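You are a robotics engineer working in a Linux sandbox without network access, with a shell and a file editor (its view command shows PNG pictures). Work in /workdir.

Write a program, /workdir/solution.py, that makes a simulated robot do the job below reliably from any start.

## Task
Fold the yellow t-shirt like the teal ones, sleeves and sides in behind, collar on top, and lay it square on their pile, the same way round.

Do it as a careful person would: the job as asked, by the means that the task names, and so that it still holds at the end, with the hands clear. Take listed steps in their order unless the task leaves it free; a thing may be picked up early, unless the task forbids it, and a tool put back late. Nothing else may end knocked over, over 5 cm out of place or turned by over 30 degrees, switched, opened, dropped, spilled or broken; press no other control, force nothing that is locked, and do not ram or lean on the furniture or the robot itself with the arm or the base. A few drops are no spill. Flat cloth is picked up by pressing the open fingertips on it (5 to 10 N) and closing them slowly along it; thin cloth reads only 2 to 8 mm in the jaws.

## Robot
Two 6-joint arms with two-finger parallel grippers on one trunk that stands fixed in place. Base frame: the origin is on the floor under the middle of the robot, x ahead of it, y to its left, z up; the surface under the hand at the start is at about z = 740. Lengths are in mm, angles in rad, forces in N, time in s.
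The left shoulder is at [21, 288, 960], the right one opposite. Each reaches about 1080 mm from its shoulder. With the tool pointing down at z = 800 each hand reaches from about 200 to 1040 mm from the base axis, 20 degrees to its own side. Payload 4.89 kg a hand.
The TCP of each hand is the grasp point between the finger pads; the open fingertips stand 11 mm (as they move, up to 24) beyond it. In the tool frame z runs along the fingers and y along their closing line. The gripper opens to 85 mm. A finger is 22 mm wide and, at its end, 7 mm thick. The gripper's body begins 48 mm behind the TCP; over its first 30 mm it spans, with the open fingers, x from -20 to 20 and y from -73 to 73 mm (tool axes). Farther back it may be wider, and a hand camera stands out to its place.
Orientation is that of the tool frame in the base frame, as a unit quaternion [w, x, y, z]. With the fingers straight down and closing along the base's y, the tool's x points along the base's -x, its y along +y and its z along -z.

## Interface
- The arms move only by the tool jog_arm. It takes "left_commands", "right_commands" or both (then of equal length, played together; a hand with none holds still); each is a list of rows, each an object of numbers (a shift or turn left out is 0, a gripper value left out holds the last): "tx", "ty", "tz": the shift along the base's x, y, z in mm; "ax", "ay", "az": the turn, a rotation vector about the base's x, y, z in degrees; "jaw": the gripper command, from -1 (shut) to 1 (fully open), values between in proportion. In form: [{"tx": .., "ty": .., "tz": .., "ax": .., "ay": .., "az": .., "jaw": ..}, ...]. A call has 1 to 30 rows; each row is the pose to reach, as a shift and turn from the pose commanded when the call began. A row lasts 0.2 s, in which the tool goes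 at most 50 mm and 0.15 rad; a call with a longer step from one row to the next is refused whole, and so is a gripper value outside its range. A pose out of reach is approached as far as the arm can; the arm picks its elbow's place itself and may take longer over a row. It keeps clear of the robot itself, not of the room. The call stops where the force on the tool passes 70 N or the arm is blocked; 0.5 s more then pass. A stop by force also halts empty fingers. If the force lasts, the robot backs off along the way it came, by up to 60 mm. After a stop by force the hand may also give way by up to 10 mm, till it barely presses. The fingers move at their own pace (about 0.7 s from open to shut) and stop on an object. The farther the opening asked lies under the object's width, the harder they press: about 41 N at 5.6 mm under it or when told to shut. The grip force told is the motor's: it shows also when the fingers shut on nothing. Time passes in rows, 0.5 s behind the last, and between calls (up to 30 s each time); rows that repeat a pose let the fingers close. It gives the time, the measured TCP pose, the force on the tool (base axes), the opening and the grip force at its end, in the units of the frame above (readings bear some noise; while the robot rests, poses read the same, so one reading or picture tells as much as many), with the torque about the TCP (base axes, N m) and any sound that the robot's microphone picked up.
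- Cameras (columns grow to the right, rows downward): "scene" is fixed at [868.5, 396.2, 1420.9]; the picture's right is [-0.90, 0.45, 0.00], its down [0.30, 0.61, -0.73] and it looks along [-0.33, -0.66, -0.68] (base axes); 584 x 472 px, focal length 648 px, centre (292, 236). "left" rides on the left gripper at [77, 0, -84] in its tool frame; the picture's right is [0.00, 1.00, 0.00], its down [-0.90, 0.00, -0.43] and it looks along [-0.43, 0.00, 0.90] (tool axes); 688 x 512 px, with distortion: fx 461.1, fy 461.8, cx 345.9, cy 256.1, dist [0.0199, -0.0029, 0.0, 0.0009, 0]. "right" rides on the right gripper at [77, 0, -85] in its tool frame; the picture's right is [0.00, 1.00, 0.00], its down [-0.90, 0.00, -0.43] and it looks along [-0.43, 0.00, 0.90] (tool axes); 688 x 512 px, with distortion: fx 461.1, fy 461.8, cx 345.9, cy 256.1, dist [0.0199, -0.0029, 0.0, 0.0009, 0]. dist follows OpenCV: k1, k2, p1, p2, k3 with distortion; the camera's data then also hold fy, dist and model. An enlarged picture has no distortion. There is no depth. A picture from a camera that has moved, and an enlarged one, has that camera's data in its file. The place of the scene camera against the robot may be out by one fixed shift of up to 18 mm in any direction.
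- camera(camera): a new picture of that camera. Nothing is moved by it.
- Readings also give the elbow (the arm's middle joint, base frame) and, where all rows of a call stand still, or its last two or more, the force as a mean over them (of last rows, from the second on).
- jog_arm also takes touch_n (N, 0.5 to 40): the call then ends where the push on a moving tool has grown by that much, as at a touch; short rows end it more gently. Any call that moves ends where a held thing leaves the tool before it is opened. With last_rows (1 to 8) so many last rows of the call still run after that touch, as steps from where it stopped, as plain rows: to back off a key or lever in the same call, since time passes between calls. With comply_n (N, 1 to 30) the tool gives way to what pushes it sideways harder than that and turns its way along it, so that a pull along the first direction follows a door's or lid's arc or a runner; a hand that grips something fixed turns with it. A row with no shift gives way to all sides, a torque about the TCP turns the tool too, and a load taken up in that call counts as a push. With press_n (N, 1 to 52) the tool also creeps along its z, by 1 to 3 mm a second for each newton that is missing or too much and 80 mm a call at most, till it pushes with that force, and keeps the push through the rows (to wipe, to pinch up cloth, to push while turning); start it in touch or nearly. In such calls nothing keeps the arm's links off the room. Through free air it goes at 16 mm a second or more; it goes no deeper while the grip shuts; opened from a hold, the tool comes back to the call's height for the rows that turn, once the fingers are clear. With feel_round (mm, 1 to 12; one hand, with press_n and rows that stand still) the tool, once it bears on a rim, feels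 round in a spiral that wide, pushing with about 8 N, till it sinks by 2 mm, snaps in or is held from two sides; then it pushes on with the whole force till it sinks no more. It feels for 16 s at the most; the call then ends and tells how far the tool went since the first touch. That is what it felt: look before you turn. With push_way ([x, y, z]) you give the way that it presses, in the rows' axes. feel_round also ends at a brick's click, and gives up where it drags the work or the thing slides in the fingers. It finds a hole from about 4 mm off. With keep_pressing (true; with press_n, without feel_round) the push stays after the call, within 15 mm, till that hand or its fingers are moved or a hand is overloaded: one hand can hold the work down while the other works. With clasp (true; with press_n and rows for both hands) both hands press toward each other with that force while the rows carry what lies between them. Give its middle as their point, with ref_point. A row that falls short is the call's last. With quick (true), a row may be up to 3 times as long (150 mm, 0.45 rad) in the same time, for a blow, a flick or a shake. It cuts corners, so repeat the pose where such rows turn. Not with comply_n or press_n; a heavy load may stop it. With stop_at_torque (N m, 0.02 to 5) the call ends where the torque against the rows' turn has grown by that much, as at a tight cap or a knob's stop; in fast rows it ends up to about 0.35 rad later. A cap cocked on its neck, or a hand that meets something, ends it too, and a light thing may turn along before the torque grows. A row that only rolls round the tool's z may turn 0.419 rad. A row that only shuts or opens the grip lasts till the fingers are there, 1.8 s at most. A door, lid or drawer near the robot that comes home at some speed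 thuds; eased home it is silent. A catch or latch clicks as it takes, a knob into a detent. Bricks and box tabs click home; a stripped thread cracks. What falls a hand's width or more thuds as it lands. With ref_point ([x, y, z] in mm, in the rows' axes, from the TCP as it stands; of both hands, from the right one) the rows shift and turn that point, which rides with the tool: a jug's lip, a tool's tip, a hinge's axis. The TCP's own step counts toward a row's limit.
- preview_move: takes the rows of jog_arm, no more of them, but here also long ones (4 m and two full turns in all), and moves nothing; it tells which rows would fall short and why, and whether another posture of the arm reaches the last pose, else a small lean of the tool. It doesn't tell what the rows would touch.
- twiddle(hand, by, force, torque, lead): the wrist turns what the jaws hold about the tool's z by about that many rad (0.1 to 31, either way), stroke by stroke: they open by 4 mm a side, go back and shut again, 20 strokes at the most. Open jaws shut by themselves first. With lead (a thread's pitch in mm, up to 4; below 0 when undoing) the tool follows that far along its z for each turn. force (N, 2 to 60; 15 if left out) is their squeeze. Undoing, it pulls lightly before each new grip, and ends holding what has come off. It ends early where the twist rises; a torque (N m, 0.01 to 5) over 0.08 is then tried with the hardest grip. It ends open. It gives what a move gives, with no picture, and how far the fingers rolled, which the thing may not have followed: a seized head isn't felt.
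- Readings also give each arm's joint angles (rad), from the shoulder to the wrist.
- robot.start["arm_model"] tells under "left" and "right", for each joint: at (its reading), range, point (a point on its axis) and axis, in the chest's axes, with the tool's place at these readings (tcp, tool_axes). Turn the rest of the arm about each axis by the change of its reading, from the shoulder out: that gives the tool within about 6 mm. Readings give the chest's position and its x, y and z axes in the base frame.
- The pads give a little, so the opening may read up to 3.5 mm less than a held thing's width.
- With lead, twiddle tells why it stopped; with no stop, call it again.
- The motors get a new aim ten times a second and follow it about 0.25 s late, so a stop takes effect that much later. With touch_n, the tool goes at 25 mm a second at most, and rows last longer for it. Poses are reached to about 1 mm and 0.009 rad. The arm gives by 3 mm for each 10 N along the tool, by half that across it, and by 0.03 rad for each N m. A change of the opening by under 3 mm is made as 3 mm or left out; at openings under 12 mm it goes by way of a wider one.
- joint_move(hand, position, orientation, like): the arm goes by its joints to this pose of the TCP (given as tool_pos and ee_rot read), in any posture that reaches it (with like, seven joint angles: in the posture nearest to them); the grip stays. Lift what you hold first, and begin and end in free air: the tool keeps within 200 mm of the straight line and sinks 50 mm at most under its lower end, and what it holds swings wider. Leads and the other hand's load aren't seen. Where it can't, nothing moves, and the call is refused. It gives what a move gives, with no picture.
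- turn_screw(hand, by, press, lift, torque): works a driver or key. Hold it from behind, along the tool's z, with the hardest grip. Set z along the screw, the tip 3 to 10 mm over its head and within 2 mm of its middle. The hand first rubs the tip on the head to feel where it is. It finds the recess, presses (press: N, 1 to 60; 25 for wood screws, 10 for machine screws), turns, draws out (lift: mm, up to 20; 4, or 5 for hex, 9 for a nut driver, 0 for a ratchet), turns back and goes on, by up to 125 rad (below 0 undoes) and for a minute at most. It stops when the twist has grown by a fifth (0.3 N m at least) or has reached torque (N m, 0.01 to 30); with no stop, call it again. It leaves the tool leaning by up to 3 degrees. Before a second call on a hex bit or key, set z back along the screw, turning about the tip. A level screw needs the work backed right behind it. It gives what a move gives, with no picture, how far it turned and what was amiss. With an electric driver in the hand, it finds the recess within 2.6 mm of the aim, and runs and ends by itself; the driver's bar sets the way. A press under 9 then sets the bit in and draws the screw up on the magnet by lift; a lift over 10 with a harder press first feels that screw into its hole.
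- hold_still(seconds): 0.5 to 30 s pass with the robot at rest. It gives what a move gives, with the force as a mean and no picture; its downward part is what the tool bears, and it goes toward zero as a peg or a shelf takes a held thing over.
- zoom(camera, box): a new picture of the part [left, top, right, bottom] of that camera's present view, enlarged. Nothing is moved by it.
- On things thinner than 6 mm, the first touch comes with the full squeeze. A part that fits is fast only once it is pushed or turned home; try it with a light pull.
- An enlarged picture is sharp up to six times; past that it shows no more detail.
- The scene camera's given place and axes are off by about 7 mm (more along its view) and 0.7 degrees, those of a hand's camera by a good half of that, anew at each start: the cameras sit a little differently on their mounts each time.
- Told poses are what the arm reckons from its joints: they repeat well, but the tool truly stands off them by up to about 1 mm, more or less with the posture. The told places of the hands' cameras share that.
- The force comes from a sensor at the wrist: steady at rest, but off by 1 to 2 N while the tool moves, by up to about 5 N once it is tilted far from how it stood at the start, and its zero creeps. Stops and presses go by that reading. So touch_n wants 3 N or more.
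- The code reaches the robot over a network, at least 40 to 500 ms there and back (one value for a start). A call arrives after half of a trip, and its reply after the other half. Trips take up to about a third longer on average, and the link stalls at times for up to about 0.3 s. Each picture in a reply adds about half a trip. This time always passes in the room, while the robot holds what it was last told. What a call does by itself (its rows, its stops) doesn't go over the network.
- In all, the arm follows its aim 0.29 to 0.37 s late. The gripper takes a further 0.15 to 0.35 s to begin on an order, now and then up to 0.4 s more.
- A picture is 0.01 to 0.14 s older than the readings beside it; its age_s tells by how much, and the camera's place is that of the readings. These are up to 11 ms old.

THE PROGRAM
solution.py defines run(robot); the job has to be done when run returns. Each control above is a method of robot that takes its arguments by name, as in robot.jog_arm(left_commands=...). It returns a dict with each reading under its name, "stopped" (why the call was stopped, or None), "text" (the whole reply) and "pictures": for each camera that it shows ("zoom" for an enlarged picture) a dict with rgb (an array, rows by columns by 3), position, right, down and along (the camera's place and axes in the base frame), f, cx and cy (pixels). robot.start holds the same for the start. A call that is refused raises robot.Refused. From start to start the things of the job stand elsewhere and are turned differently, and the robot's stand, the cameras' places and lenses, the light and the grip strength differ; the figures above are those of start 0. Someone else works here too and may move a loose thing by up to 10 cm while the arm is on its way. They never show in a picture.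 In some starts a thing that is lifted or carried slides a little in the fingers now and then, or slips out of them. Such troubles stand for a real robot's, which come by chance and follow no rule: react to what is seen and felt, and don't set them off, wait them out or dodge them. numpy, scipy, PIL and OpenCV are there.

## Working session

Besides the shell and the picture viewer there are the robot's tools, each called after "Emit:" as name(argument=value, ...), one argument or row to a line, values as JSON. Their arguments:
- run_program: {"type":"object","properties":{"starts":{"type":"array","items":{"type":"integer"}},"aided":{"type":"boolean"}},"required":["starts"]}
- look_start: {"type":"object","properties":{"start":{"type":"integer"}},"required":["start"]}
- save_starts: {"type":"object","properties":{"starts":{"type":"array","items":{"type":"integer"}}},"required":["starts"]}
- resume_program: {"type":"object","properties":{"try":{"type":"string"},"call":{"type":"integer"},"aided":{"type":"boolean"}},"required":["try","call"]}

Start 0 reads:
clock: 0.0
left_tool_pos: [543.2, 138.0, 1030.8]
left_ee_rot: [0.0, 0.0, 1.0, 0.0]
left_ft_force: [0.0, 0.0, 0.0]
left_wrist_torque: [0.0, 0.0, 0.0]
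left_width: 85.0
left_grasp_force: 0.0
left_joint angles: [0.286, 0.155, 0.0, 1.691, 1.848, 1.571, 0.286]
left_elbow: [121.0, 394.9, 1380.0]
right_tool_pos: [562.9, -243.4, 1014.9]
right_ee_rot: [-0.001, 0.001, 1.0, 0.0]
right_ft_force: [0.0, 0.0, 0.0]
right_wrist_torque: [0.0, 0.0, 0.0]
right_width: 85.0
right_grasp_force: 0.0
right_joint angles: [0.084, 0.106, 0.0, 1.791, 1.895, 1.571, 0.086]
right_elbow: [104.1, -408.9, 1382.8]
chest position: [0.1, 0.1, 959.9]
chest axes: [[1.0, 0.0, 0.0], [0.0, 1.0, 0.0], [0.0, 0.0, 1.0]]
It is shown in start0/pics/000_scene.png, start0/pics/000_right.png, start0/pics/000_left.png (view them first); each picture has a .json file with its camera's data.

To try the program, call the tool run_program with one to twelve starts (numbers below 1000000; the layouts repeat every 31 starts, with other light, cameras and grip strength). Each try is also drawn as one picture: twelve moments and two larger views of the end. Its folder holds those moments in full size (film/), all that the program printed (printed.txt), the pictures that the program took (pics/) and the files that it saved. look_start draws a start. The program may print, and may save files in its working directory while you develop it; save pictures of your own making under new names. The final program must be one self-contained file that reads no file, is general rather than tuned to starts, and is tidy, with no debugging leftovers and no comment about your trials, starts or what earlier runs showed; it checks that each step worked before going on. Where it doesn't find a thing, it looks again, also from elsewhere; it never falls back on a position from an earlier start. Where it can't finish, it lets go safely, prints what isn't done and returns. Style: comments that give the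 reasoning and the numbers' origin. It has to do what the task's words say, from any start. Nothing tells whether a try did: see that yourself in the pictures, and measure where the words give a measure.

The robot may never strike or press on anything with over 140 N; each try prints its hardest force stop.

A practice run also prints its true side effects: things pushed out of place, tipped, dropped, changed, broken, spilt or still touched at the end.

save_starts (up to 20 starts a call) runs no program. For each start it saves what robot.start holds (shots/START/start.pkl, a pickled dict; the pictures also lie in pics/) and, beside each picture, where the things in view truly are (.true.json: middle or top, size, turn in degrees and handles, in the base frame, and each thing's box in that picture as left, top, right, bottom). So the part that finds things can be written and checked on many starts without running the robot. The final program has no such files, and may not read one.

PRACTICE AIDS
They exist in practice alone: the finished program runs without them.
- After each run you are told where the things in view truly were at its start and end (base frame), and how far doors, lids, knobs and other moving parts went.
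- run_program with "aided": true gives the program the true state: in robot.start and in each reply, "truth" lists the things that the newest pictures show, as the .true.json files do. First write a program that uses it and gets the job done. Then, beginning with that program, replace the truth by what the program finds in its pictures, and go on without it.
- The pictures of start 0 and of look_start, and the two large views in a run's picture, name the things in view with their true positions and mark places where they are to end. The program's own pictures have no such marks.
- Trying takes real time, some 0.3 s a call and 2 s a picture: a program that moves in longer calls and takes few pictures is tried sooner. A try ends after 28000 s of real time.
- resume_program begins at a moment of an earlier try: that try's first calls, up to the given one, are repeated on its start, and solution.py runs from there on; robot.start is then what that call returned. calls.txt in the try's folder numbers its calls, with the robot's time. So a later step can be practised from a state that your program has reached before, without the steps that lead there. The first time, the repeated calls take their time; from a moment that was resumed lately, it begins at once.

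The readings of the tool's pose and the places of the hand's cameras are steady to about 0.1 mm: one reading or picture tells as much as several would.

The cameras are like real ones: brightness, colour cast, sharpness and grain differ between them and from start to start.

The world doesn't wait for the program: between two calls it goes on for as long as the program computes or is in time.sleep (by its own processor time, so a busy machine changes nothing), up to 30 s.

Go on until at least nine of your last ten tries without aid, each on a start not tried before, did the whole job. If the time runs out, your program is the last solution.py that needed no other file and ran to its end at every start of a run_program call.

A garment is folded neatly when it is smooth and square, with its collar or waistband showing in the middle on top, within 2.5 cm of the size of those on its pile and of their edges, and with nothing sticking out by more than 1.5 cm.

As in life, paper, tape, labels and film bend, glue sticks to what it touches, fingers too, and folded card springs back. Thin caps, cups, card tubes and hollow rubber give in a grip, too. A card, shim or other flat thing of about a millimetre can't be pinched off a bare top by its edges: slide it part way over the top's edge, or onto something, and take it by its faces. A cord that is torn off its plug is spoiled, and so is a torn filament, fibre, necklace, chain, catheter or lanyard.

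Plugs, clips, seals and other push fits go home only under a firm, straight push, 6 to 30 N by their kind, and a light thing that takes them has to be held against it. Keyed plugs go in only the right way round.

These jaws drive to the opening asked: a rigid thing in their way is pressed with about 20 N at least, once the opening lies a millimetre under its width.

```bash
cd /workdir; ls -laR . | head -50; cat start0/pics/*.json; nproc; free -g; python3 -V; pip list 2>/dev/null
```

```text
.:
total 16
drwxr-xr-x  4 agent agent 4096 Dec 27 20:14 .
drwxr-xr-x 22 root  root  4096 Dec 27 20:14 ..
drwxr-xr-x  2 agent agent 4096 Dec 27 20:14 pics
drwxr-xr-x  3 agent agent 4096 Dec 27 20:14 start0

./pics:
total 8
drwxr-xr-x 2 agent agent 4096 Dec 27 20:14 .
drwxr-xr-x 4 agent agent 4096 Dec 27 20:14 ..

./start0:
total 12
drwxr-xr-x 3 agent agent 4096 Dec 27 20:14 .
drwxr-xr-x 4 agent agent 4096 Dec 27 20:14 ..
drwxr-xr-x 2 agent agent 4096 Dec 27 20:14 pics

./start0/pics:
total 1096
drwxr-xr-x 2 agent agent   4096 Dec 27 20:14 .
drwxr-xr-x 3 agent agent   4096 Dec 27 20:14 ..
-rw-r--r-- 1 agent agent    268 Jan  1  1970 000_left.json
-rw-r--r-- 1 agent agent 437747 Jan  1  1970 000_left.png
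-rw-r--r-- 1 agent agent    270 Jan  1  1970 000_right.json
-rw-r--r-- 1 agent agent 335793 Jan  1  1970 000_right.png
-rw-r--r-- 1 agent agent    194 Jan  1  1970 000_scene.json
-rw-r--r-- 1 agent agent 324123 Jan  1  1970 000_scene.png
{"position": [466.2, 137.7, 1114.6], "right": [-0.002, 1.0, -0.002], "down": [0.9021, 0.0026, 0.4317], "along": [0.4317, -0.0009, -0.9021], "f": 461.1, "cx": 345.9, "cy": 256.1, "fy": 461.8, "dist": [0.0199, -0.0029, 0.0, 0.0009, 0], "model": "radial", "age_s": 0.042}{"position": [485.4, -242.7, 1098.9], "right": [-0.0006, 1.0, -0.001], "down": [0.9027, 0.0009, 0.4301], "along": [0.4301, -0.0006, -0.9027], "f": 461.1, "cx": 345.9, "cy": 256.1, "fy": 461.8, "dist": [0.0199, -0.0029, 0.0, 0.0009, 0], "model": "radial", "age_s": 0.038}{"position": [868.5, 396.2, 1420.9], "right": [-0.895, 0.446, 0.0], "down": [0.3027, 0.6076, -0.7343], "along": [-0.3275, -0.6572, -0.6788], "f": 648.4, "cx": 292.0, "cy": 236.0, "age_s": 0.029}2
               total        used        free      shared  buff/cache   available
Mem:               3           0           3           0           0           3
Swap:              0           0           0
Python 3.13.15
```

View /workdir/start0/pics/000_scene.png

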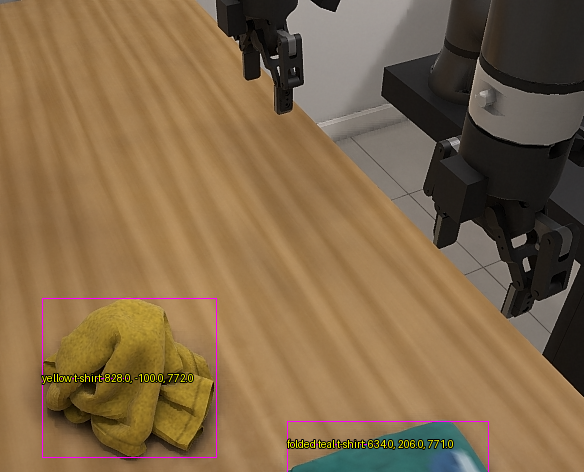

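View /workdir/start0/pics/000_left.png

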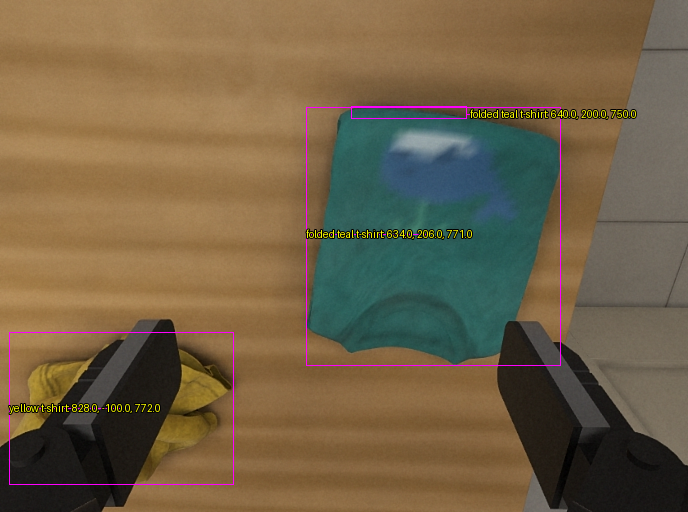

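View /workdir/start0/pics/000_right.png

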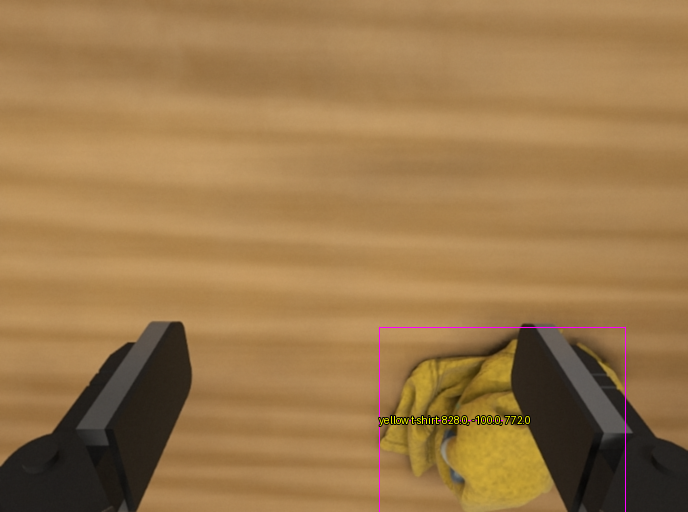

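Emit:
save_starts(
  starts=[0,1,2,3,4,5,6,7,8,9,10,11,12,13,14,15],
)

```text
shots/0: start.pkl, pics/000_scene.true.json, pics/000_right.true.json, pics/000_left.true.json
shots/1: start.pkl, pics/000_scene.true.json, pics/000_right.true.json, pics/000_left.true.json
shots/2: start.pkl, pics/000_scene.true.json, pics/000_right.true.json, pics/000_left.true.json
shots/3: start.pkl, pics/000_scene.true.json, pics/000_right.true.json, pics/000_left.true.json
shots/4: start.pkl, pics/000_scene.true.json, pics/000_right.true.json, pics/000_left.true.json
shots/5: start.pkl, pics/000_scene.true.json, pics/000_right.true.json, pics/000_left.true.json
shots/6: start.pkl, pics/000_scene.true.json, pics/000_right.true.json, pics/000_left.true.json
shots/7: start.pkl, pics/000_scene.true.json, pics/000_right.true.json, pics/000_left.true.json
shots/8: start.pkl, pics/000_scene.true.json, pics/000_right.true.json, pics/000_left.true.json
shots/9: start.pkl, pics/000_scene.true.json, pics/000_right.true.json, pics/000_left.true.json
shots/10: start.pkl, pics/000_scene.true.json, pics/000_right.true.json, pics/000_left.true.json
shots/11: start.pkl, pics/000_scene.true.json, pics/000_right.true.json, pics/000_left.true.json
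shots/12: start.pkl, pics/000_scene.true.json, pics/000_right.true.json, pics/000_left.true.json
shots/13: start.pkl, pics/000_scene.true.json, pics/000_right.true.json, pics/000_left.true.json
shots/14: start.pkl, pics/000_scene.true.json, pics/000_right.true.json, pics/000_left.true.json
shots/15: start.pkl, pics/000_scene.true.json, pics/000_right.true.json, pics/000_left.true.json
```

Emit:
look_start(
  start=1,
)

```text
clock: 0.0
left_tool_pos: [539.1, 152.7, 1045.3]
left_ee_rot: [0.001, 0.0, 1.0, 0.0]
left_ft_force: [0.0, 0.0, 0.0]
left_wrist_torque: [0.0, 0.0, 0.0]
left_width: 85.1
left_grasp_force: 0.1
left_joint angles: [0.262, 0.12, 0.0, 1.693, 1.815, 1.571, 0.262]
left_elbow: [108.2, 399.8, 1381.8]
right_tool_pos: [533.5, -390.8, 1052.5]
right_ee_rot: [0.0, -0.001, 1.0, -0.001]
right_ft_force: [0.0, 0.0, 0.0]
right_wrist_torque: [0.0, 0.0, 0.0]
right_width: 85.1
right_grasp_force: 0.0
right_joint angles: [-0.223, -0.063, 0.0, 1.864, 1.803, 1.573, -0.225]
right_elbow: [36.0, -407.1, 1384.1]
chest position: [0.1, 0.1, 960.0]
chest axes: [[1.0, 0.0004, 0.0], [-0.0004, 1.0, 0.0], [0.0, 0.0, 1.0]]
pictures: runs/002_start1/pics/000_scene.png, runs/002_start1/pics/000_right.png, runs/002_start1/pics/000_left.png
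```

Emit:
save_starts(
  starts=[16,17,18,19,20,21,22,23,24,25,26,27,28,29,30],
)

```text
shots/16: start.pkl, pics/000_scene.true.json, pics/000_right.true.json, pics/000_left.true.json
shots/17: start.pkl, pics/000_scene.true.json, pics/000_right.true.json, pics/000_left.true.json
shots/18: start.pkl, pics/000_scene.true.json, pics/000_right.true.json, pics/000_left.true.json
shots/19: start.pkl, pics/000_scene.true.json, pics/000_right.true.json, pics/000_left.true.json
shots/20: start.pkl, pics/000_scene.true.json, pics/000_right.true.json, pics/000_left.true.json
shots/21: start.pkl, pics/000_scene.true.json, pics/000_right.true.json, pics/000_left.true.json
shots/22: start.pkl, pics/000_scene.true.json, pics/000_right.true.json, pics/000_left.true.json
shots/23: start.pkl, pics/000_scene.true.json, pics/000_right.true.json, pics/000_left.true.json
shots/24: start.pkl, pics/000_scene.true.json, pics/000_right.true.json, pics/000_left.true.json
shots/25: start.pkl, pics/000_scene.true.json, pics/000_right.true.json, pics/000_left.true.json
shots/26: start.pkl, pics/000_scene.true.json, pics/000_right.true.json, pics/000_left.true.json
shots/27: start.pkl, pics/000_scene.true.json, pics/000_right.true.json, pics/000_left.true.json
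shots/28: start.pkl, pics/000_scene.true.json, pics/000_right.true.json, pics/000_left.true.json
shots/29: start.pkl, pics/000_scene.true.json, pics/000_right.true.json, pics/000_left.true.json
shots/30: start.pkl, pics/000_scene.true.json, pics/000_right.true.json, pics/000_left.true.json
```

```bash
cd /workdir; ls shots/0 shots/0/pics; cat shots/0/pics/*.true.json; python3 -c "
import pickle
d=pickle.load(open('shots/0/start.pkl','rb'))
for k,v in d.items():
    if k=='pictures':
        for c,p in v.items(): print(c,{a:(b if a!='rgb' else b.shape) for a,b in p.items()})
    else: print(k,repr(v))
"; python3 -c "
import numpy, scipy, cv2, PIL; print(numpy.__version__, scipy.__version__, cv2.__version__, PIL.__version__)"; python3 -c "import mujoco"; python3 -c "import torch"; python3 -c "import matplotlib"; python3 -c "import numba"; which gcc g++ cc clang; lscpu | head -30
```

```text
shots/0:
pics
start.pkl

shots/0/pics:
000_left.json
000_left.png
000_left.true.json
000_right.json
000_right.png
000_right.true.json
000_scene.json
000_scene.png
000_scene.true.json
{"time_s": 0.0, "things": [{"name": "yellow t-shirt", "centre": [828.0, -100.0, 772.0], "corners": [[736.0, -42.0, 742.0], [884.0, -208.0, 743.0], [921.0, -164.0, 744.0], [797.0, 24.0, 748.0]], "top_z": 851.0, "own_corners": [[907.0, -106.0, 741.0], [834.0, -104.0, 741.0], [792.0, 5.0, 741.0], [871.0, -184.0, 741.0]], "lies_open": 0.21, "neck": [748.0, -66.0, 745.0], "box": [9, 332, 233, 484]}, {"name": "folded teal t-shirt", "centre": [634.0, 206.0, 771.0], "size": [189.0, 229.0, 21.0], "yaw": -97.0, "tilt": 0, "foot_top_z": [761.0, 782.0], "box": [306, 107, 560, 365]}, {"name": "folded teal t-shirt", "centre": [640.0, 200.0, 750.0], "size": [189.0, 229.0, 21.0], "yaw": -99.0, "tilt": 0, "foot_top_z": [738.0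, 762.0], "box": [351, 106, 466, 118]}]}{"time_s": 0.0, "things": [{"name": "yellow t-shirt", "centre": [828.0, -100.0, 772.0], "corners": [[736.0, -42.0, 742.0], [884.0, -208.0, 743.0], [921.0, -164.0, 744.0], [797.0, 24.0, 748.0]], "top_z": 851.0, "own_corners": [[907.0, -106.0, 741.0], [834.0, -104.0, 741.0], [792.0, 5.0, 741.0], [871.0, -184.0, 741.0]], "lies_open": 0.21, "neck": [748.0, -66.0, 745.0], "box": [379, 327, 625, 514]}, {"name": "folded teal t-shirt", "centre": [634.0, 206.0, 771.0], "size": [189.0, 229.0, 21.0], "yaw": -97.0, "tilt": 0, "foot_top_z": [761.0, 782.0]}, {"name": "folded teal t-shirt", "centre": [640.0, 200.0, 750.0], "size": [189.0, 229.0, 21.0], "yaw": -99.0, "tilt": 0, "foot_top_z": [738.0, 762.0]}]}{"time_s": 0.0, "things": [{"name": "yellow t-shirt", "centre": [828.0, -100.0, 772.0], "corners": [[736.0, -42.0, 742.0], [884.0, -208.0, 743.0], [921.0, -164.0, 744.0], [797.0, 24.0, 748.0]], "top_z": 851.0, "own_corners": [[907.0, -106.0, 741.0], [834.0, -104.0, 741.0], [792.0, 5.0, 741.0], [871.0, -184.0, 741.0]], "lies_open": 0.21, "neck": [748.0, -66.0, 745.0], "box": [42, 298, 216, 457]}, {"name": "folded teal t-shirt", "centre": [634.0, 206.0, 771.0], "size": [189.0, 229.0, 21.0], "yaw": -97.0, "tilt": 0, "foot_top_z": [761.0, 782.0], "box": [287, 421, 488, 472]}, {"name": "folded teal t-shirt", "centre": [640.0, 200.0, 750.0], "size": [189.0, 229.0, 21.0], "yaw": -99.0, "tilt": 0, "foot_top_z": [738.0, 762.0]}]}stopped None
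text 'clock: 0.0\nleft_tool_pos: [543.2, 138.0, 1030.8]\nleft_ee_rot: [0.0, 0.0, 1.0, 0.0]\nleft_ft_force: [0.0, 0.0, 0.0]\nleft_wrist_torque: [0.0, 0.0, 0.0]\nleft_width: 85.0\nleft_grasp_force: 0.0\nleft_joint angles: [0.286, 0.155, 0.0, 1.691, 1.848, 1.571, 0.286]\nleft_elbow: [121.0, 394.9, 1380.0]\nright_tool_pos: [562.9, -243.4, 1014.9]\nright_ee_rot: [-0.001, 0.001, 1.0, 0.0]\nright_ft_force: [0.0, 0.0, 0.0]\nright_wrist_torque: [0.0, 0.0, 0.0]\nright_width: 85.0\nright_grasp_force: 0.0\nright_joint angles: [0.084, 0.106, 0.0, 1.791, 1.895, 1.571, 0.086]\nright_elbow: [104.1, -408.9, 1382.8]\nchest position: [0.1, 0.1, 959.9]\nchest axes: [[1.0, 0.0, 0.0], [0.0, 1.0, 0.0], [0.0, 0.0, 1.0]]'
clock 0.0
left_tool_pos [543.2, 138.0, 1030.8]
left_ee_rot [0.0, 0.0, 1.0, 0.0]
left_ft_force [0.0, 0.0, 0.0]
left_wrist_torque [0.0, 0.0, 0.0]
left_width 85.0
left_grasp_force 0.0
left_joint angles [0.286, 0.155, 0.0, 1.691, 1.848, 1.571, 0.286]
left_elbow [121.0, 394.9, 1380.0]
right_tool_pos [562.9, -243.4, 1014.9]
right_ee_rot [-0.001, 0.001, 1.0, 0.0]
right_ft_force [0.0, 0.0, 0.0]
right_wrist_torque [0.0, 0.0, 0.0]
right_width 85.0
right_grasp_force 0.0
right_joint angles [0.084, 0.106, 0.0, 1.791, 1.895, 1.571, 0.086]
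right_elbow [104.1, -408.9, 1382.8]
chest position [0.1, 0.1, 959.9]
chest axes [[1.0, 0.0, 0.0], [0.0, 1.0, 0.0], [0.0, 0.0, 1.0]]
scene {'position': array([ 868.5,  396.2, 1420.9]), 'right': array([-0.895,  0.446,  0.   ]), 'down': array([ 0.3027,  0.6076, -0.7343]), 'along': array([-0.3275, -0.6572, -0.6788]), 'f': 648.4, 'cx': 292.0, 'cy': 236.0, 'age_s': 0.029, 'rgb': (472, 584, 3)}
right {'position': array([ 485.4, -242.7, 1098.9]), 'right': array([-6.e-04,  1.e+00, -1.e-03]), 'down': array([9.027e-01, 9.000e-04, 4.301e-01]), 'along': array([ 4.301e-01, -6.000e-04, -9.027e-01]), 'f': 461.1, 'cx': 345.9, 'cy': 256.1, 'fy': 461.8, 'dist': array([ 0.0199, -0.0029,  0.    ,  0.0009,  0.    ]), 'model': 'radial', 'age_s': 0.038, 'rgb': (512, 688, 3)}
left {'position': array([ 466.2,  137.7, 1114.6]), 'right': array([-0.002,  1.   , -0.002]), 'down': array([0.9021, 0.0026, 0.4317]), 'along': array([ 4.317e-01, -9.000e-04, -9.021e-01]), 'f': 461.1, 'cx': 345.9, 'cy': 256.1, 'fy': 461.8, 'dist': array([ 0.0199, -0.0029,  0.    ,  0.0009,  0.    ]), 'model': 'radial', 'age_s': 0.042, 'rgb': (512, 688, 3)}
arm_model {'left': {'at': [0.28623, 0.15603, 0.0, 1.6914, 1.84778, 1.57045, 0.28658], 'range': [[-2.96706, 2.96706], [-1.65806, 1.95477], [0.0, 0.0], [0.03491, 2.86234], [-1.15192, 4.76475], [-2.96706, 2.96706], [-3.05433, 3.05433]], 'point': [[60.0, 420.0, 0.0], [21.0, 287.6, 0.0], [21.0, 287.6, 0.0], [121.4, 394.6, 419.8], [483.2, 288.1, 312.8], [447.3, 166.3, 312.8], [543.2, 138.0, 212.8]], 'axis': [[0.0, 0.0, -1.0], [0.2824, 0.9593, 0.0], [0.0, 0.0, 0.0], [0.2824, 0.9593, 0.0], [-0.2824, -0.9593, 0.0], [0.9593, -0.2824, 0.0004], [-0.0003, 0.0004, 1.0]], 'slides': [False, False, False, False, False, False, False], 'tcp': [543.3, 138.0, 70.8], 'tool_axes': [[-1.0, -0.0003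, -0.0003], [-0.0003, 1.0, -0.0004], [0.0003, -0.0004, -1.0]]}, 'right': {'at': [0.08325, 0.10559, 0.0, 1.79106, 1.89525, 1.5701, 0.08482], 'range': [[-2.96706, 2.96706], [-1.65806, 1.95477], [0.0, 0.0], [0.03491, 2.86234], [-1.15192, 4.76475], [-2.96706, 2.96706], [-3.05433, 3.05433]], 'point': [[60.0, -420.0, 0.0], [48.5, -282.5, 0.0], [48.5, -282.5, 0.0], [104.1, -409.3, 422.6], [474.2, -378.4, 297.1], [463.6, -251.8, 297.1], [563.1, -243.4, 197.0]], 'axis': [[0.0, 0.0, 1.0], [-0.0832, 0.9965, 0.0], [0.0, 0.0, 0.0], [-0.0832, 0.9965, 0.0], [0.0832, -0.9965, 0.0], [-0.9965, -0.0832, 0.0014], [-0.0015, 0.0006, -1.0]], 'slides': [False, False, False, False, False, False, False], 'tcp': [562.9, -243.3, 54.9], 'tool_axes': [[-1.0, 0.0014, 0.0015], [0.0014, 1.0, 0.0006], [-0.0015, 0.0006, -1.0]]}}
2.3.5 1.16.1 4.12.0 12.3.0Traceback (most recent call last):
  File "<string>", line 1, in <module>
    import torch
ModuleNotFoundError: No module named 'torch'
Traceback (most recent call last):
  File "<string>", line 1, in <module>
    import matplotlib
ModuleNotFoundError: No module named 'matplotlib'
Traceback (most recent call last):
  File "<string>", line 1, in <module>
    import numba
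ModuleNotFoundError: No module named 'numba'
which: no gcc in (/usr/local/sbin:/usr/local/bin:/usr/sbin:/usr/bin:/sbin:/bin)
which: no g++ in (/usr/local/sbin:/usr/local/bin:/usr/sbin:/usr/bin:/sbin:/bin)
which: no cc in (/usr/local/sbin:/usr/local/bin:/usr/sbin:/usr/bin:/sbin:/bin)
which: no clang in (/usr/local/sbin:/usr/local/bin:/usr/sbin:/usr/bin:/sbin:/bin)
bash: lscpu: command not found
```

```bash
cd /workdir; python3 -c "import mujoco; print(mujoco.__version__)"; cat > /tmp/m.py <<'E'
import json,pickle,numpy as np,cv2
for s in range(31):
    T={}
    for c in ['scene','left','right']:
        for t in json.load(open(f'shots/{s}/pics/000_{c}.true.json'))['things']:
            T[(t['name'],tuple(t['centre']))]=t
    d=pickle.load(open(f'shots/{s}/start.pkl','rb'))
    print(s,d['left_tool_pos'],d['right_tool_pos'],d['pictures']['scene']['position'],d['pictures']['scene']['along'],d['pictures']['scene']['f'],d['pictures']['left']['f'])
    for k,t in T.items():
        print('    ',t['name'],t['centre'],t.get('size'),t.get('yaw'),t.get('lies_open'),t.get('foot_top_z'),t.get('top_z'))
for g in range(4):
    rows=[]
    for s in range(g*8,min(31,g*8+8)):
        d=pickle.load(open(f'shots/{s}/start.pkl','rb'))
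        ims=[cv2.resize(d['pictures'][c]['rgb'],(320,240),interpolation=cv2.INTER_AREA) for c in ['scene','right','left']]
        im=np.hstack(ims); cv2.putText(im,str(s),(5,20),0,0.7,(255,0,0),2); rows.append(im)
    while len(rows)<8: rows.append(rows[0]*0)
    cv2.imwrite(f'/tmp/g{g}.png',np.hstack([np.vstack(rows[:4]),np.vstack(rows[4:])])[:,:,::-1])
E
python3 /tmp/m.py
```

```text
3.10.0
0 [543.2, 138.0, 1030.8] [562.9, -243.4, 1014.9] [ 868.5  396.2 1420.9] [-0.3275 -0.6572 -0.6788] 648.4 461.1
     yellow t-shirt [828.0, -100.0, 772.0] None None 0.21 None 851.0
     folded teal t-shirt [634.0, 206.0, 771.0] [189.0, 229.0, 21.0] -97.0 None [761.0, 782.0] None
     folded teal t-shirt [640.0, 200.0, 750.0] [189.0, 229.0, 21.0] -99.0 None [738.0, 762.0] None
1 [539.1, 152.7, 1045.3] [533.5, -390.8, 1052.5] [ 857.3  379.7 1369.1] [-0.4803 -0.6635 -0.5737] 648.4 461.1
     yellow t-shirt [687.0, -143.0, 772.0] None None 0.2 None 851.0
     folded teal t-shirt [458.0, 144.0, 771.0] [189.0, 229.0, 21.0] -74.0 None [761.0, 782.0] None
     folded teal t-shirt [465.0, 150.0, 750.0] [189.0, 229.0, 21.0] -75.0 None [738.0, 762.0] None
2 [552.3, 93.2, 1046.5] [674.0, -442.6, 1095.0] [ 302.2 -512.1 1541.3] [ 0.3673  0.5932 -0.7164] 648.4 461.1
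     yellow t-shirt [746.0, -135.0, 772.0] None None 0.2 None 851.0
     folded teal t-shirt [383.0, 160.0, 771.0] [189.0, 229.0, 21.0] -89.0 None [761.0, 782.0] None
     folded teal t-shirt [390.0, 161.0, 750.0] [189.0, 229.0, 21.0] -90.0 None [738.0, 762.0] None
3 [559.8, 208.4, 1017.7] [638.3, -322.2, 1022.1] [ 844.5  354.  1477.9] [-0.3917 -0.5583 -0.7313] 648.4 461.1
     yellow t-shirt [767.0, -94.0, 772.0] None None 0.2 None 851.0
     folded teal t-shirt [532.0, 175.0, 771.0] [189.0, 229.0, 21.0] -88.0 None [761.0, 782.0] None
     folded teal t-shirt [541.0, 178.0, 750.0] [189.0, 229.0, 21.0] -89.0 None [738.0, 762.0] None
4 [610.1, 329.7, 1104.2] [656.2, -284.2, 1079.1] [ 277.8  584.  1345.9] [ 0.527  -0.7211 -0.4497] 648.4 461.1
     yellow t-shirt [758.0, -8.0, 772.0] None None 0.2 None 851.0
     folded teal t-shirt [399.0, 236.0, 750.0] [189.0, 229.0, 21.0] -100.0 None [738.0, 762.0] None
5 [552.2, 94.8, 1022.6] [643.2, -425.3, 1067.6] [ 765.5  273.4 1489.3] [-0.2305 -0.5533 -0.8004] 648.4 461.1
     yellow t-shirt [772.0, -113.0, 772.0] None None 0.21 None 851.0
     folded teal t-shirt [399.0, 3.0, 771.0] [189.0, 229.0, 21.0] -87.0 None [761.0, 782.0] None
     folded teal t-shirt [408.0, 6.0, 750.0] [189.0, 229.0, 21.0] -88.0 None [738.0, 762.0] None
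6 [531.5, 480.6, 1090.9] [560.1, -0.6, 1083.0] [ 852.9  776.4 1322.8] [-0.4616 -0.7092 -0.5329] 648.4 461.1
     yellow t-shirt [713.0, 275.0, 772.0] None None 0.21 None 851.0
     folded teal t-shirt [396.0, 519.0, 771.0] [189.0, 229.0, 21.0] -76.0 None [761.0, 782.0] None
     folded teal t-shirt [404.0, 527.0, 750.0] [189.0, 229.0, 21.0] -77.0 None [738.0, 762.0] None
7 [701.4, 316.6, 1040.2] [567.7, -254.9, 1084.1] [ 719.1 -397.9 1545.3] [-0.1451  0.5306 -0.8351] 648.4 461.1
     yellow t-shirt [739.0, 98.0, 772.0] None None 0.21 None 851.0
     folded teal t-shirt [477.0, 267.0, 771.0] [189.0, 229.0, 21.0] -81.0 None [761.0, 782.0] None
     folded teal t-shirt [485.0, 275.0, 750.0] [189.0, 229.0, 21.0] -82.0 None [738.0, 762.0] None
8 [539.8, 151.3, 1066.6] [652.7, -323.5, 1111.8] [ 807.5 -431.5 1538. ] [-0.3232  0.523  -0.7887] 648.4 461.1
     yellow t-shirt [676.0, -106.0, 772.0] None None 0.2 None 851.0
     folded teal t-shirt [429.0, 145.0, 771.0] [189.0, 229.0, 21.0] -123.0 None [761.0, 782.0] None
     folded teal t-shirt [433.0, 146.0, 750.0] [189.0, 229.0, 21.0] -124.0 None [738.0, 762.0] None
9 [628.5, 307.7, 1094.3] [513.5, -225.5, 1047.1] [ 891.2  611.3 1348.6] [-0.3588 -0.7887 -0.4992] 648.4 461.1
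     yellow t-shirt [761.0, -54.0, 772.0] None None 0.21 None 851.0
     folded teal t-shirt [482.0, 176.0, 771.0] [189.0, 229.0, 21.0] -63.0 None [761.0, 782.0] None
     folded teal t-shirt [487.0, 175.0, 750.0] [189.0, 229.0, 21.0] -64.0 None [738.0, 762.0] None
10 [581.2, 262.1, 1052.9] [608.3, -243.0, 1091.7] [ 817.4  382.9 1510.8] [-0.3608 -0.528  -0.7688] 648.3 461.1
     yellow t-shirt [734.0, 59.0, 772.0] None None 0.2 None 851.0
     folded teal t-shirt [368.0, 184.0, 771.0] [189.0, 229.0, 21.0] -66.0 None [761.0, 782.0] None
     folded teal t-shirt [374.0, 185.0, 750.0] [189.0, 229.0, 21.0] -67.0 None [738.0, 762.0] None
11 [669.3, 302.1, 1065.2] [688.7, -240.3, 1034.1] [ 933.6  548.3 1364.4] [-0.4123 -0.7228 -0.5545] 648.4 461.1
     yellow t-shirt [760.0, -36.0, 772.0] None None 0.21 None 851.0
     folded teal t-shirt [483.0, 187.0, 771.0] [189.0, 229.0, 21.0] -111.0 None [761.0, 782.0] None
     folded teal t-shirt [488.0, 188.0, 750.0] [189.0, 229.0, 21.0] -112.0 None [738.0, 762.0] None
12 [550.9, 103.4, 1010.3] [529.1, -448.6, 1051.8] [ 719.8 -765.5 1326.2] [-0.2345  0.8112 -0.5356] 648.4 461.1
     yellow t-shirt [634.0, -207.0, 772.0] None None 0.21 None 851.0
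     folded teal t-shirt [410.0, -3.0, 771.0] [189.0, 229.0, 21.0] -63.0 None [761.0, 782.0] None
     folded teal t-shirt [415.0, -3.0, 750.0] [189.0, 229.0, 21.0] -65.0 None [738.0, 762.0] None
13 [671.6, 219.6, 1038.6] [655.3, -441.9, 1069.6] [ 294.5 -404.6 1567.9] [ 0.4747  0.4881 -0.7324] 648.4 461.1
     yellow t-shirt [775.0, -162.0, 772.0] None None 0.21 None 851.0
     folded teal t-shirt [570.0, 145.0, 771.0] [189.0, 229.0, 21.0] -95.0 None [761.0, 782.0] None
     folded teal t-shirt [576.0, 141.0, 750.0] [189.0, 229.0, 21.0] -96.0 None [738.0, 762.0] None
14 [572.6, 258.1, 1053.0] [528.4, -185.6, 1043.9] [ 782.5  610.6 1333.7] [-0.211  -0.8373 -0.5044] 648.4 461.1
     yellow t-shirt [804.0, -56.0, 772.0] None None 0.2 None 851.0
     folded teal t-shirt [507.0, 213.0, 771.0] [189.0, 229.0, 21.0] -67.0 None [761.0, 782.0] None
15 [517.7, 392.3, 1018.0] [639.0, -98.0, 1022.4] [ 716.7  722.1 1350.8] [-0.1711 -0.7453 -0.6444] 648.4 461.1
     yellow t-shirt [782.0, 288.0, 772.0] None None 0.21 None 851.0
     folded teal t-shirt [515.0, 460.0, 771.0] [189.0, 229.0, 21.0] -80.0 None [761.0, 782.0] None
16 [609.6, 285.9, 1065.3] [659.1, -321.7, 1062.3] [ 858.  -472.3 1488.1] [-0.3596  0.6114 -0.7049] 648.4 461.1
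     yellow t-shirt [739.0, 19.0, 772.0] None None 0.2 None 851.0
     folded teal t-shirt [331.0, 213.0, 771.0] [189.0, 229.0, 21.0] -89.0 None [761.0, 782.0] None
     folded teal t-shirt [339.0, 214.0, 750.0] [189.0, 229.0, 21.0] -90.0 None [738.0, 762.0] None
17 [517.4, 216.2, 1054.4] [644.8, -213.7, 1045.5] [ 832.5 -537.7 1296.6] [-0.2875  0.8354 -0.4684] 648.4 461.1
     yellow t-shirt [713.0, 105.0, 772.0] None None 0.21 None 851.0
     folded teal t-shirt [423.0, 209.0, 771.0] [189.0, 229.0, 21.0] -89.0 None [761.0, 782.0] None
     folded teal t-shirt [431.0, 210.0, 750.0] [189.0, 229.0, 21.0] -90.0 None [738.0, 762.0] None
18 [542.5, 570.4, 1068.3] [559.8, -13.1, 1096.2] [ 824.5 -215.  1481.6] [-0.3739  0.6513 -0.6603] 648.4 461.1
     yellow t-shirt [735.0, 313.0, 772.0] None None 0.2 None 851.0
     folded teal t-shirt [506.0, 480.0, 771.0] [189.0, 229.0, 21.0] -103.0 None [761.0, 782.0] None
     folded teal t-shirt [512.0, 475.0, 750.0] [189.0, 229.0, 21.0] -104.0 None [738.0, 762.0] None
19 [560.2, 28.2, 1042.5] [540.4, -587.9, 1085.5] [ 815.8  297.6 1463.5] [-0.2824 -0.7474 -0.6014] 648.4 461.1
     yellow t-shirt [809.0, -283.0, 772.0] None None 0.2 None 851.0
     folded teal t-shirt [493.0, -57.0, 771.0] [189.0, 229.0, 21.0] -104.0 None [761.0, 782.0] None
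     folded teal t-shirt [499.0, -61.0, 750.0] [189.0, 229.0, 21.0] -105.0 None [738.0, 762.0] None
20 [705.3, 353.6, 1022.0] [517.0, -216.5, 1055.7] [ 734.2 -421.3 1489. ] [-0.255   0.5776 -0.7755] 648.4 461.1
     yellow t-shirt [646.0, -56.0, 772.0] None None 0.2 None 851.0
     folded teal t-shirt [398.0, 193.0, 771.0] [189.0, 229.0, 21.0] -82.0 None [761.0, 782.0] None
     folded teal t-shirt [406.0, 200.0, 750.0] [189.0, 229.0, 21.0] -83.0 None [738.0, 762.0] None
21 [424.1, 471.5, 1089.2] [560.8, 7.4, 1023.3] [ 865.7 -234.3 1444.3] [-0.4004  0.7014 -0.5897] 648.4 461.1
     yellow t-shirt [750.0, 409.0, 772.0] None None 0.21 None 851.0
     folded teal t-shirt [411.0, 508.0, 771.0] [189.0, 229.0, 21.0] -69.0 None [761.0, 782.0] None
     folded teal t-shirt [418.0, 511.0, 750.0] [189.0, 229.0, 21.0] -70.0 None [738.0, 762.0] None
22 [542.2, 143.3, 1080.3] [613.7, -270.7, 1109.8] [ 964.4 -619.  1299.5] [-0.4164  0.758  -0.502 ] 648.4 461.1
     yellow t-shirt [841.0, -112.0, 772.0] None None 0.2 None 851.0
     folded teal t-shirt [558.0, 110.0, 771.0] [189.0, 229.0, 21.0] -81.0 None [761.0, 782.0] None
     folded teal t-shirt [566.0, 118.0, 750.0] [189.0, 229.0, 21.0] -82.0 None [738.0, 762.0] None
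23 [612.8, 160.7, 1054.2] [599.4, -240.2, 1015.9] [ 859.8 -440.1 1372.3] [-0.4369  0.6239 -0.648 ] 648.4 461.1
     yellow t-shirt [619.0, -80.0, 772.0] None None 0.2 None 851.0
     folded teal t-shirt [412.0, 134.0, 771.0] [189.0, 229.0, 21.0] -97.0 None [761.0, 782.0] None
     folded teal t-shirt [418.0, 129.0, 750.0] [189.0, 229.0, 21.0] -98.0 None [738.0, 762.0] None
24 [629.3, 394.5, 1021.8] [550.2, -106.7, 1042.6] [ 878.4  537.4 1489.5] [-0.3896 -0.5581 -0.7326] 648.4 461.1
     yellow t-shirt [810.0, 124.0, 772.0] None None 0.2 None 851.0
     folded teal t-shirt [459.0, 345.0, 771.0] [189.0, 229.0, 21.0] -77.0 None [761.0, 782.0] None
     folded teal t-shirt [467.0, 354.0, 750.0] [189.0, 229.0, 21.0] -78.0 None [738.0, 762.0] None
25 [506.0, 241.6, 1094.6] [507.2, -236.6, 1059.8] [ 842.4  363.6 1545.8] [-0.4097 -0.4462 -0.7956] 648.4 461.1
     yellow t-shirt [777.0, 29.0, 772.0] None None 0.21 None 851.0
     folded teal t-shirt [484.0, 227.0, 771.0] [189.0, 229.0, 21.0] -93.0 None [761.0, 782.0] None
     folded teal t-shirt [491.0, 226.0, 750.0] [189.0, 229.0, 21.0] -94.0 None [738.0, 762.0] None
26 [578.0, 510.3, 1069.0] [642.9, -169.6, 1032.7] [1129.   -87.1 1479.8] [-0.6556  0.2689 -0.7056] 568.8 461.1
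     yellow t-shirt [811.0, 177.0, 772.0] None None 0.2 None 851.0
     folded teal t-shirt [537.0, 125.0, 771.0] [189.0, 229.0, 21.0] -57.0 None [761.0, 782.0] None
     folded teal t-shirt [544.0, 125.0, 750.0] [189.0, 229.0, 21.0] -59.0 None [738.0, 762.0] None
27 [571.5, 402.5, 1093.2] [559.8, -32.5, 1073.3] [ 853.9  549.6 1457.8] [-0.4627 -0.518  -0.7195] 648.4 461.1
     yellow t-shirt [713.0, 157.0, 772.0] None None 0.21 None 851.0
     folded teal t-shirt [373.0, 345.0, 771.0] [189.0, 229.0, 21.0] -84.0 None [761.0, 782.0] None
     folded teal t-shirt [382.0, 351.0, 750.0] [189.0, 229.0, 21.0] -85.0 None [738.0, 762.0] None
28 [641.3, 82.9, 1002.7] [562.6, -410.6, 1067.1] [ 808.4 -564.  1489. ] [-0.3364  0.5671 -0.7518] 648.4 461.1
     yellow t-shirt [714.0, -161.0, 772.0] None None 0.2 None 851.0
     folded teal t-shirt [477.0, 38.0, 771.0] [189.0, 229.0, 21.0] -101.0 None [761.0, 782.0] None
     folded teal t-shirt [483.0, 32.0, 750.0] [189.0, 229.0, 21.0] -102.0 None [738.0, 762.0] None
29 [567.7, 306.0, 1041.1] [509.2, -235.9, 1062.3] [ 806.7 -369.1 1507.9] [-0.3959  0.5081 -0.7649] 648.4 461.1
     yellow t-shirt [731.0, -2.0, 772.0] None None 0.2 None 851.0
     folded teal t-shirt [360.0, 211.0, 771.0] [189.0, 229.0, 21.0] -81.0 None [761.0, 782.0] None
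     folded teal t-shirt [368.0, 219.0, 750.0] [189.0, 229.0, 21.0] -82.0 None [738.0, 762.0] None
30 [520.2, 208.9, 1027.3] [543.8, -136.8, 1043.7] [ 856.6 -284.6 1453.8] [-0.4084  0.4701 -0.7825] 648.4 461.1
     yellow t-shirt [747.0, -3.0, 772.0] None None 0.21 None 851.0
     folded teal t-shirt [412.0, 297.0, 771.0] [189.0, 229.0, 21.0] -88.0 None [761.0, 782.0] None
     folded teal t-shirt [422.0, 300.0, 750.0] [189.0, 229.0, 21.0] -89.0 None [738.0, 762.0] None
```

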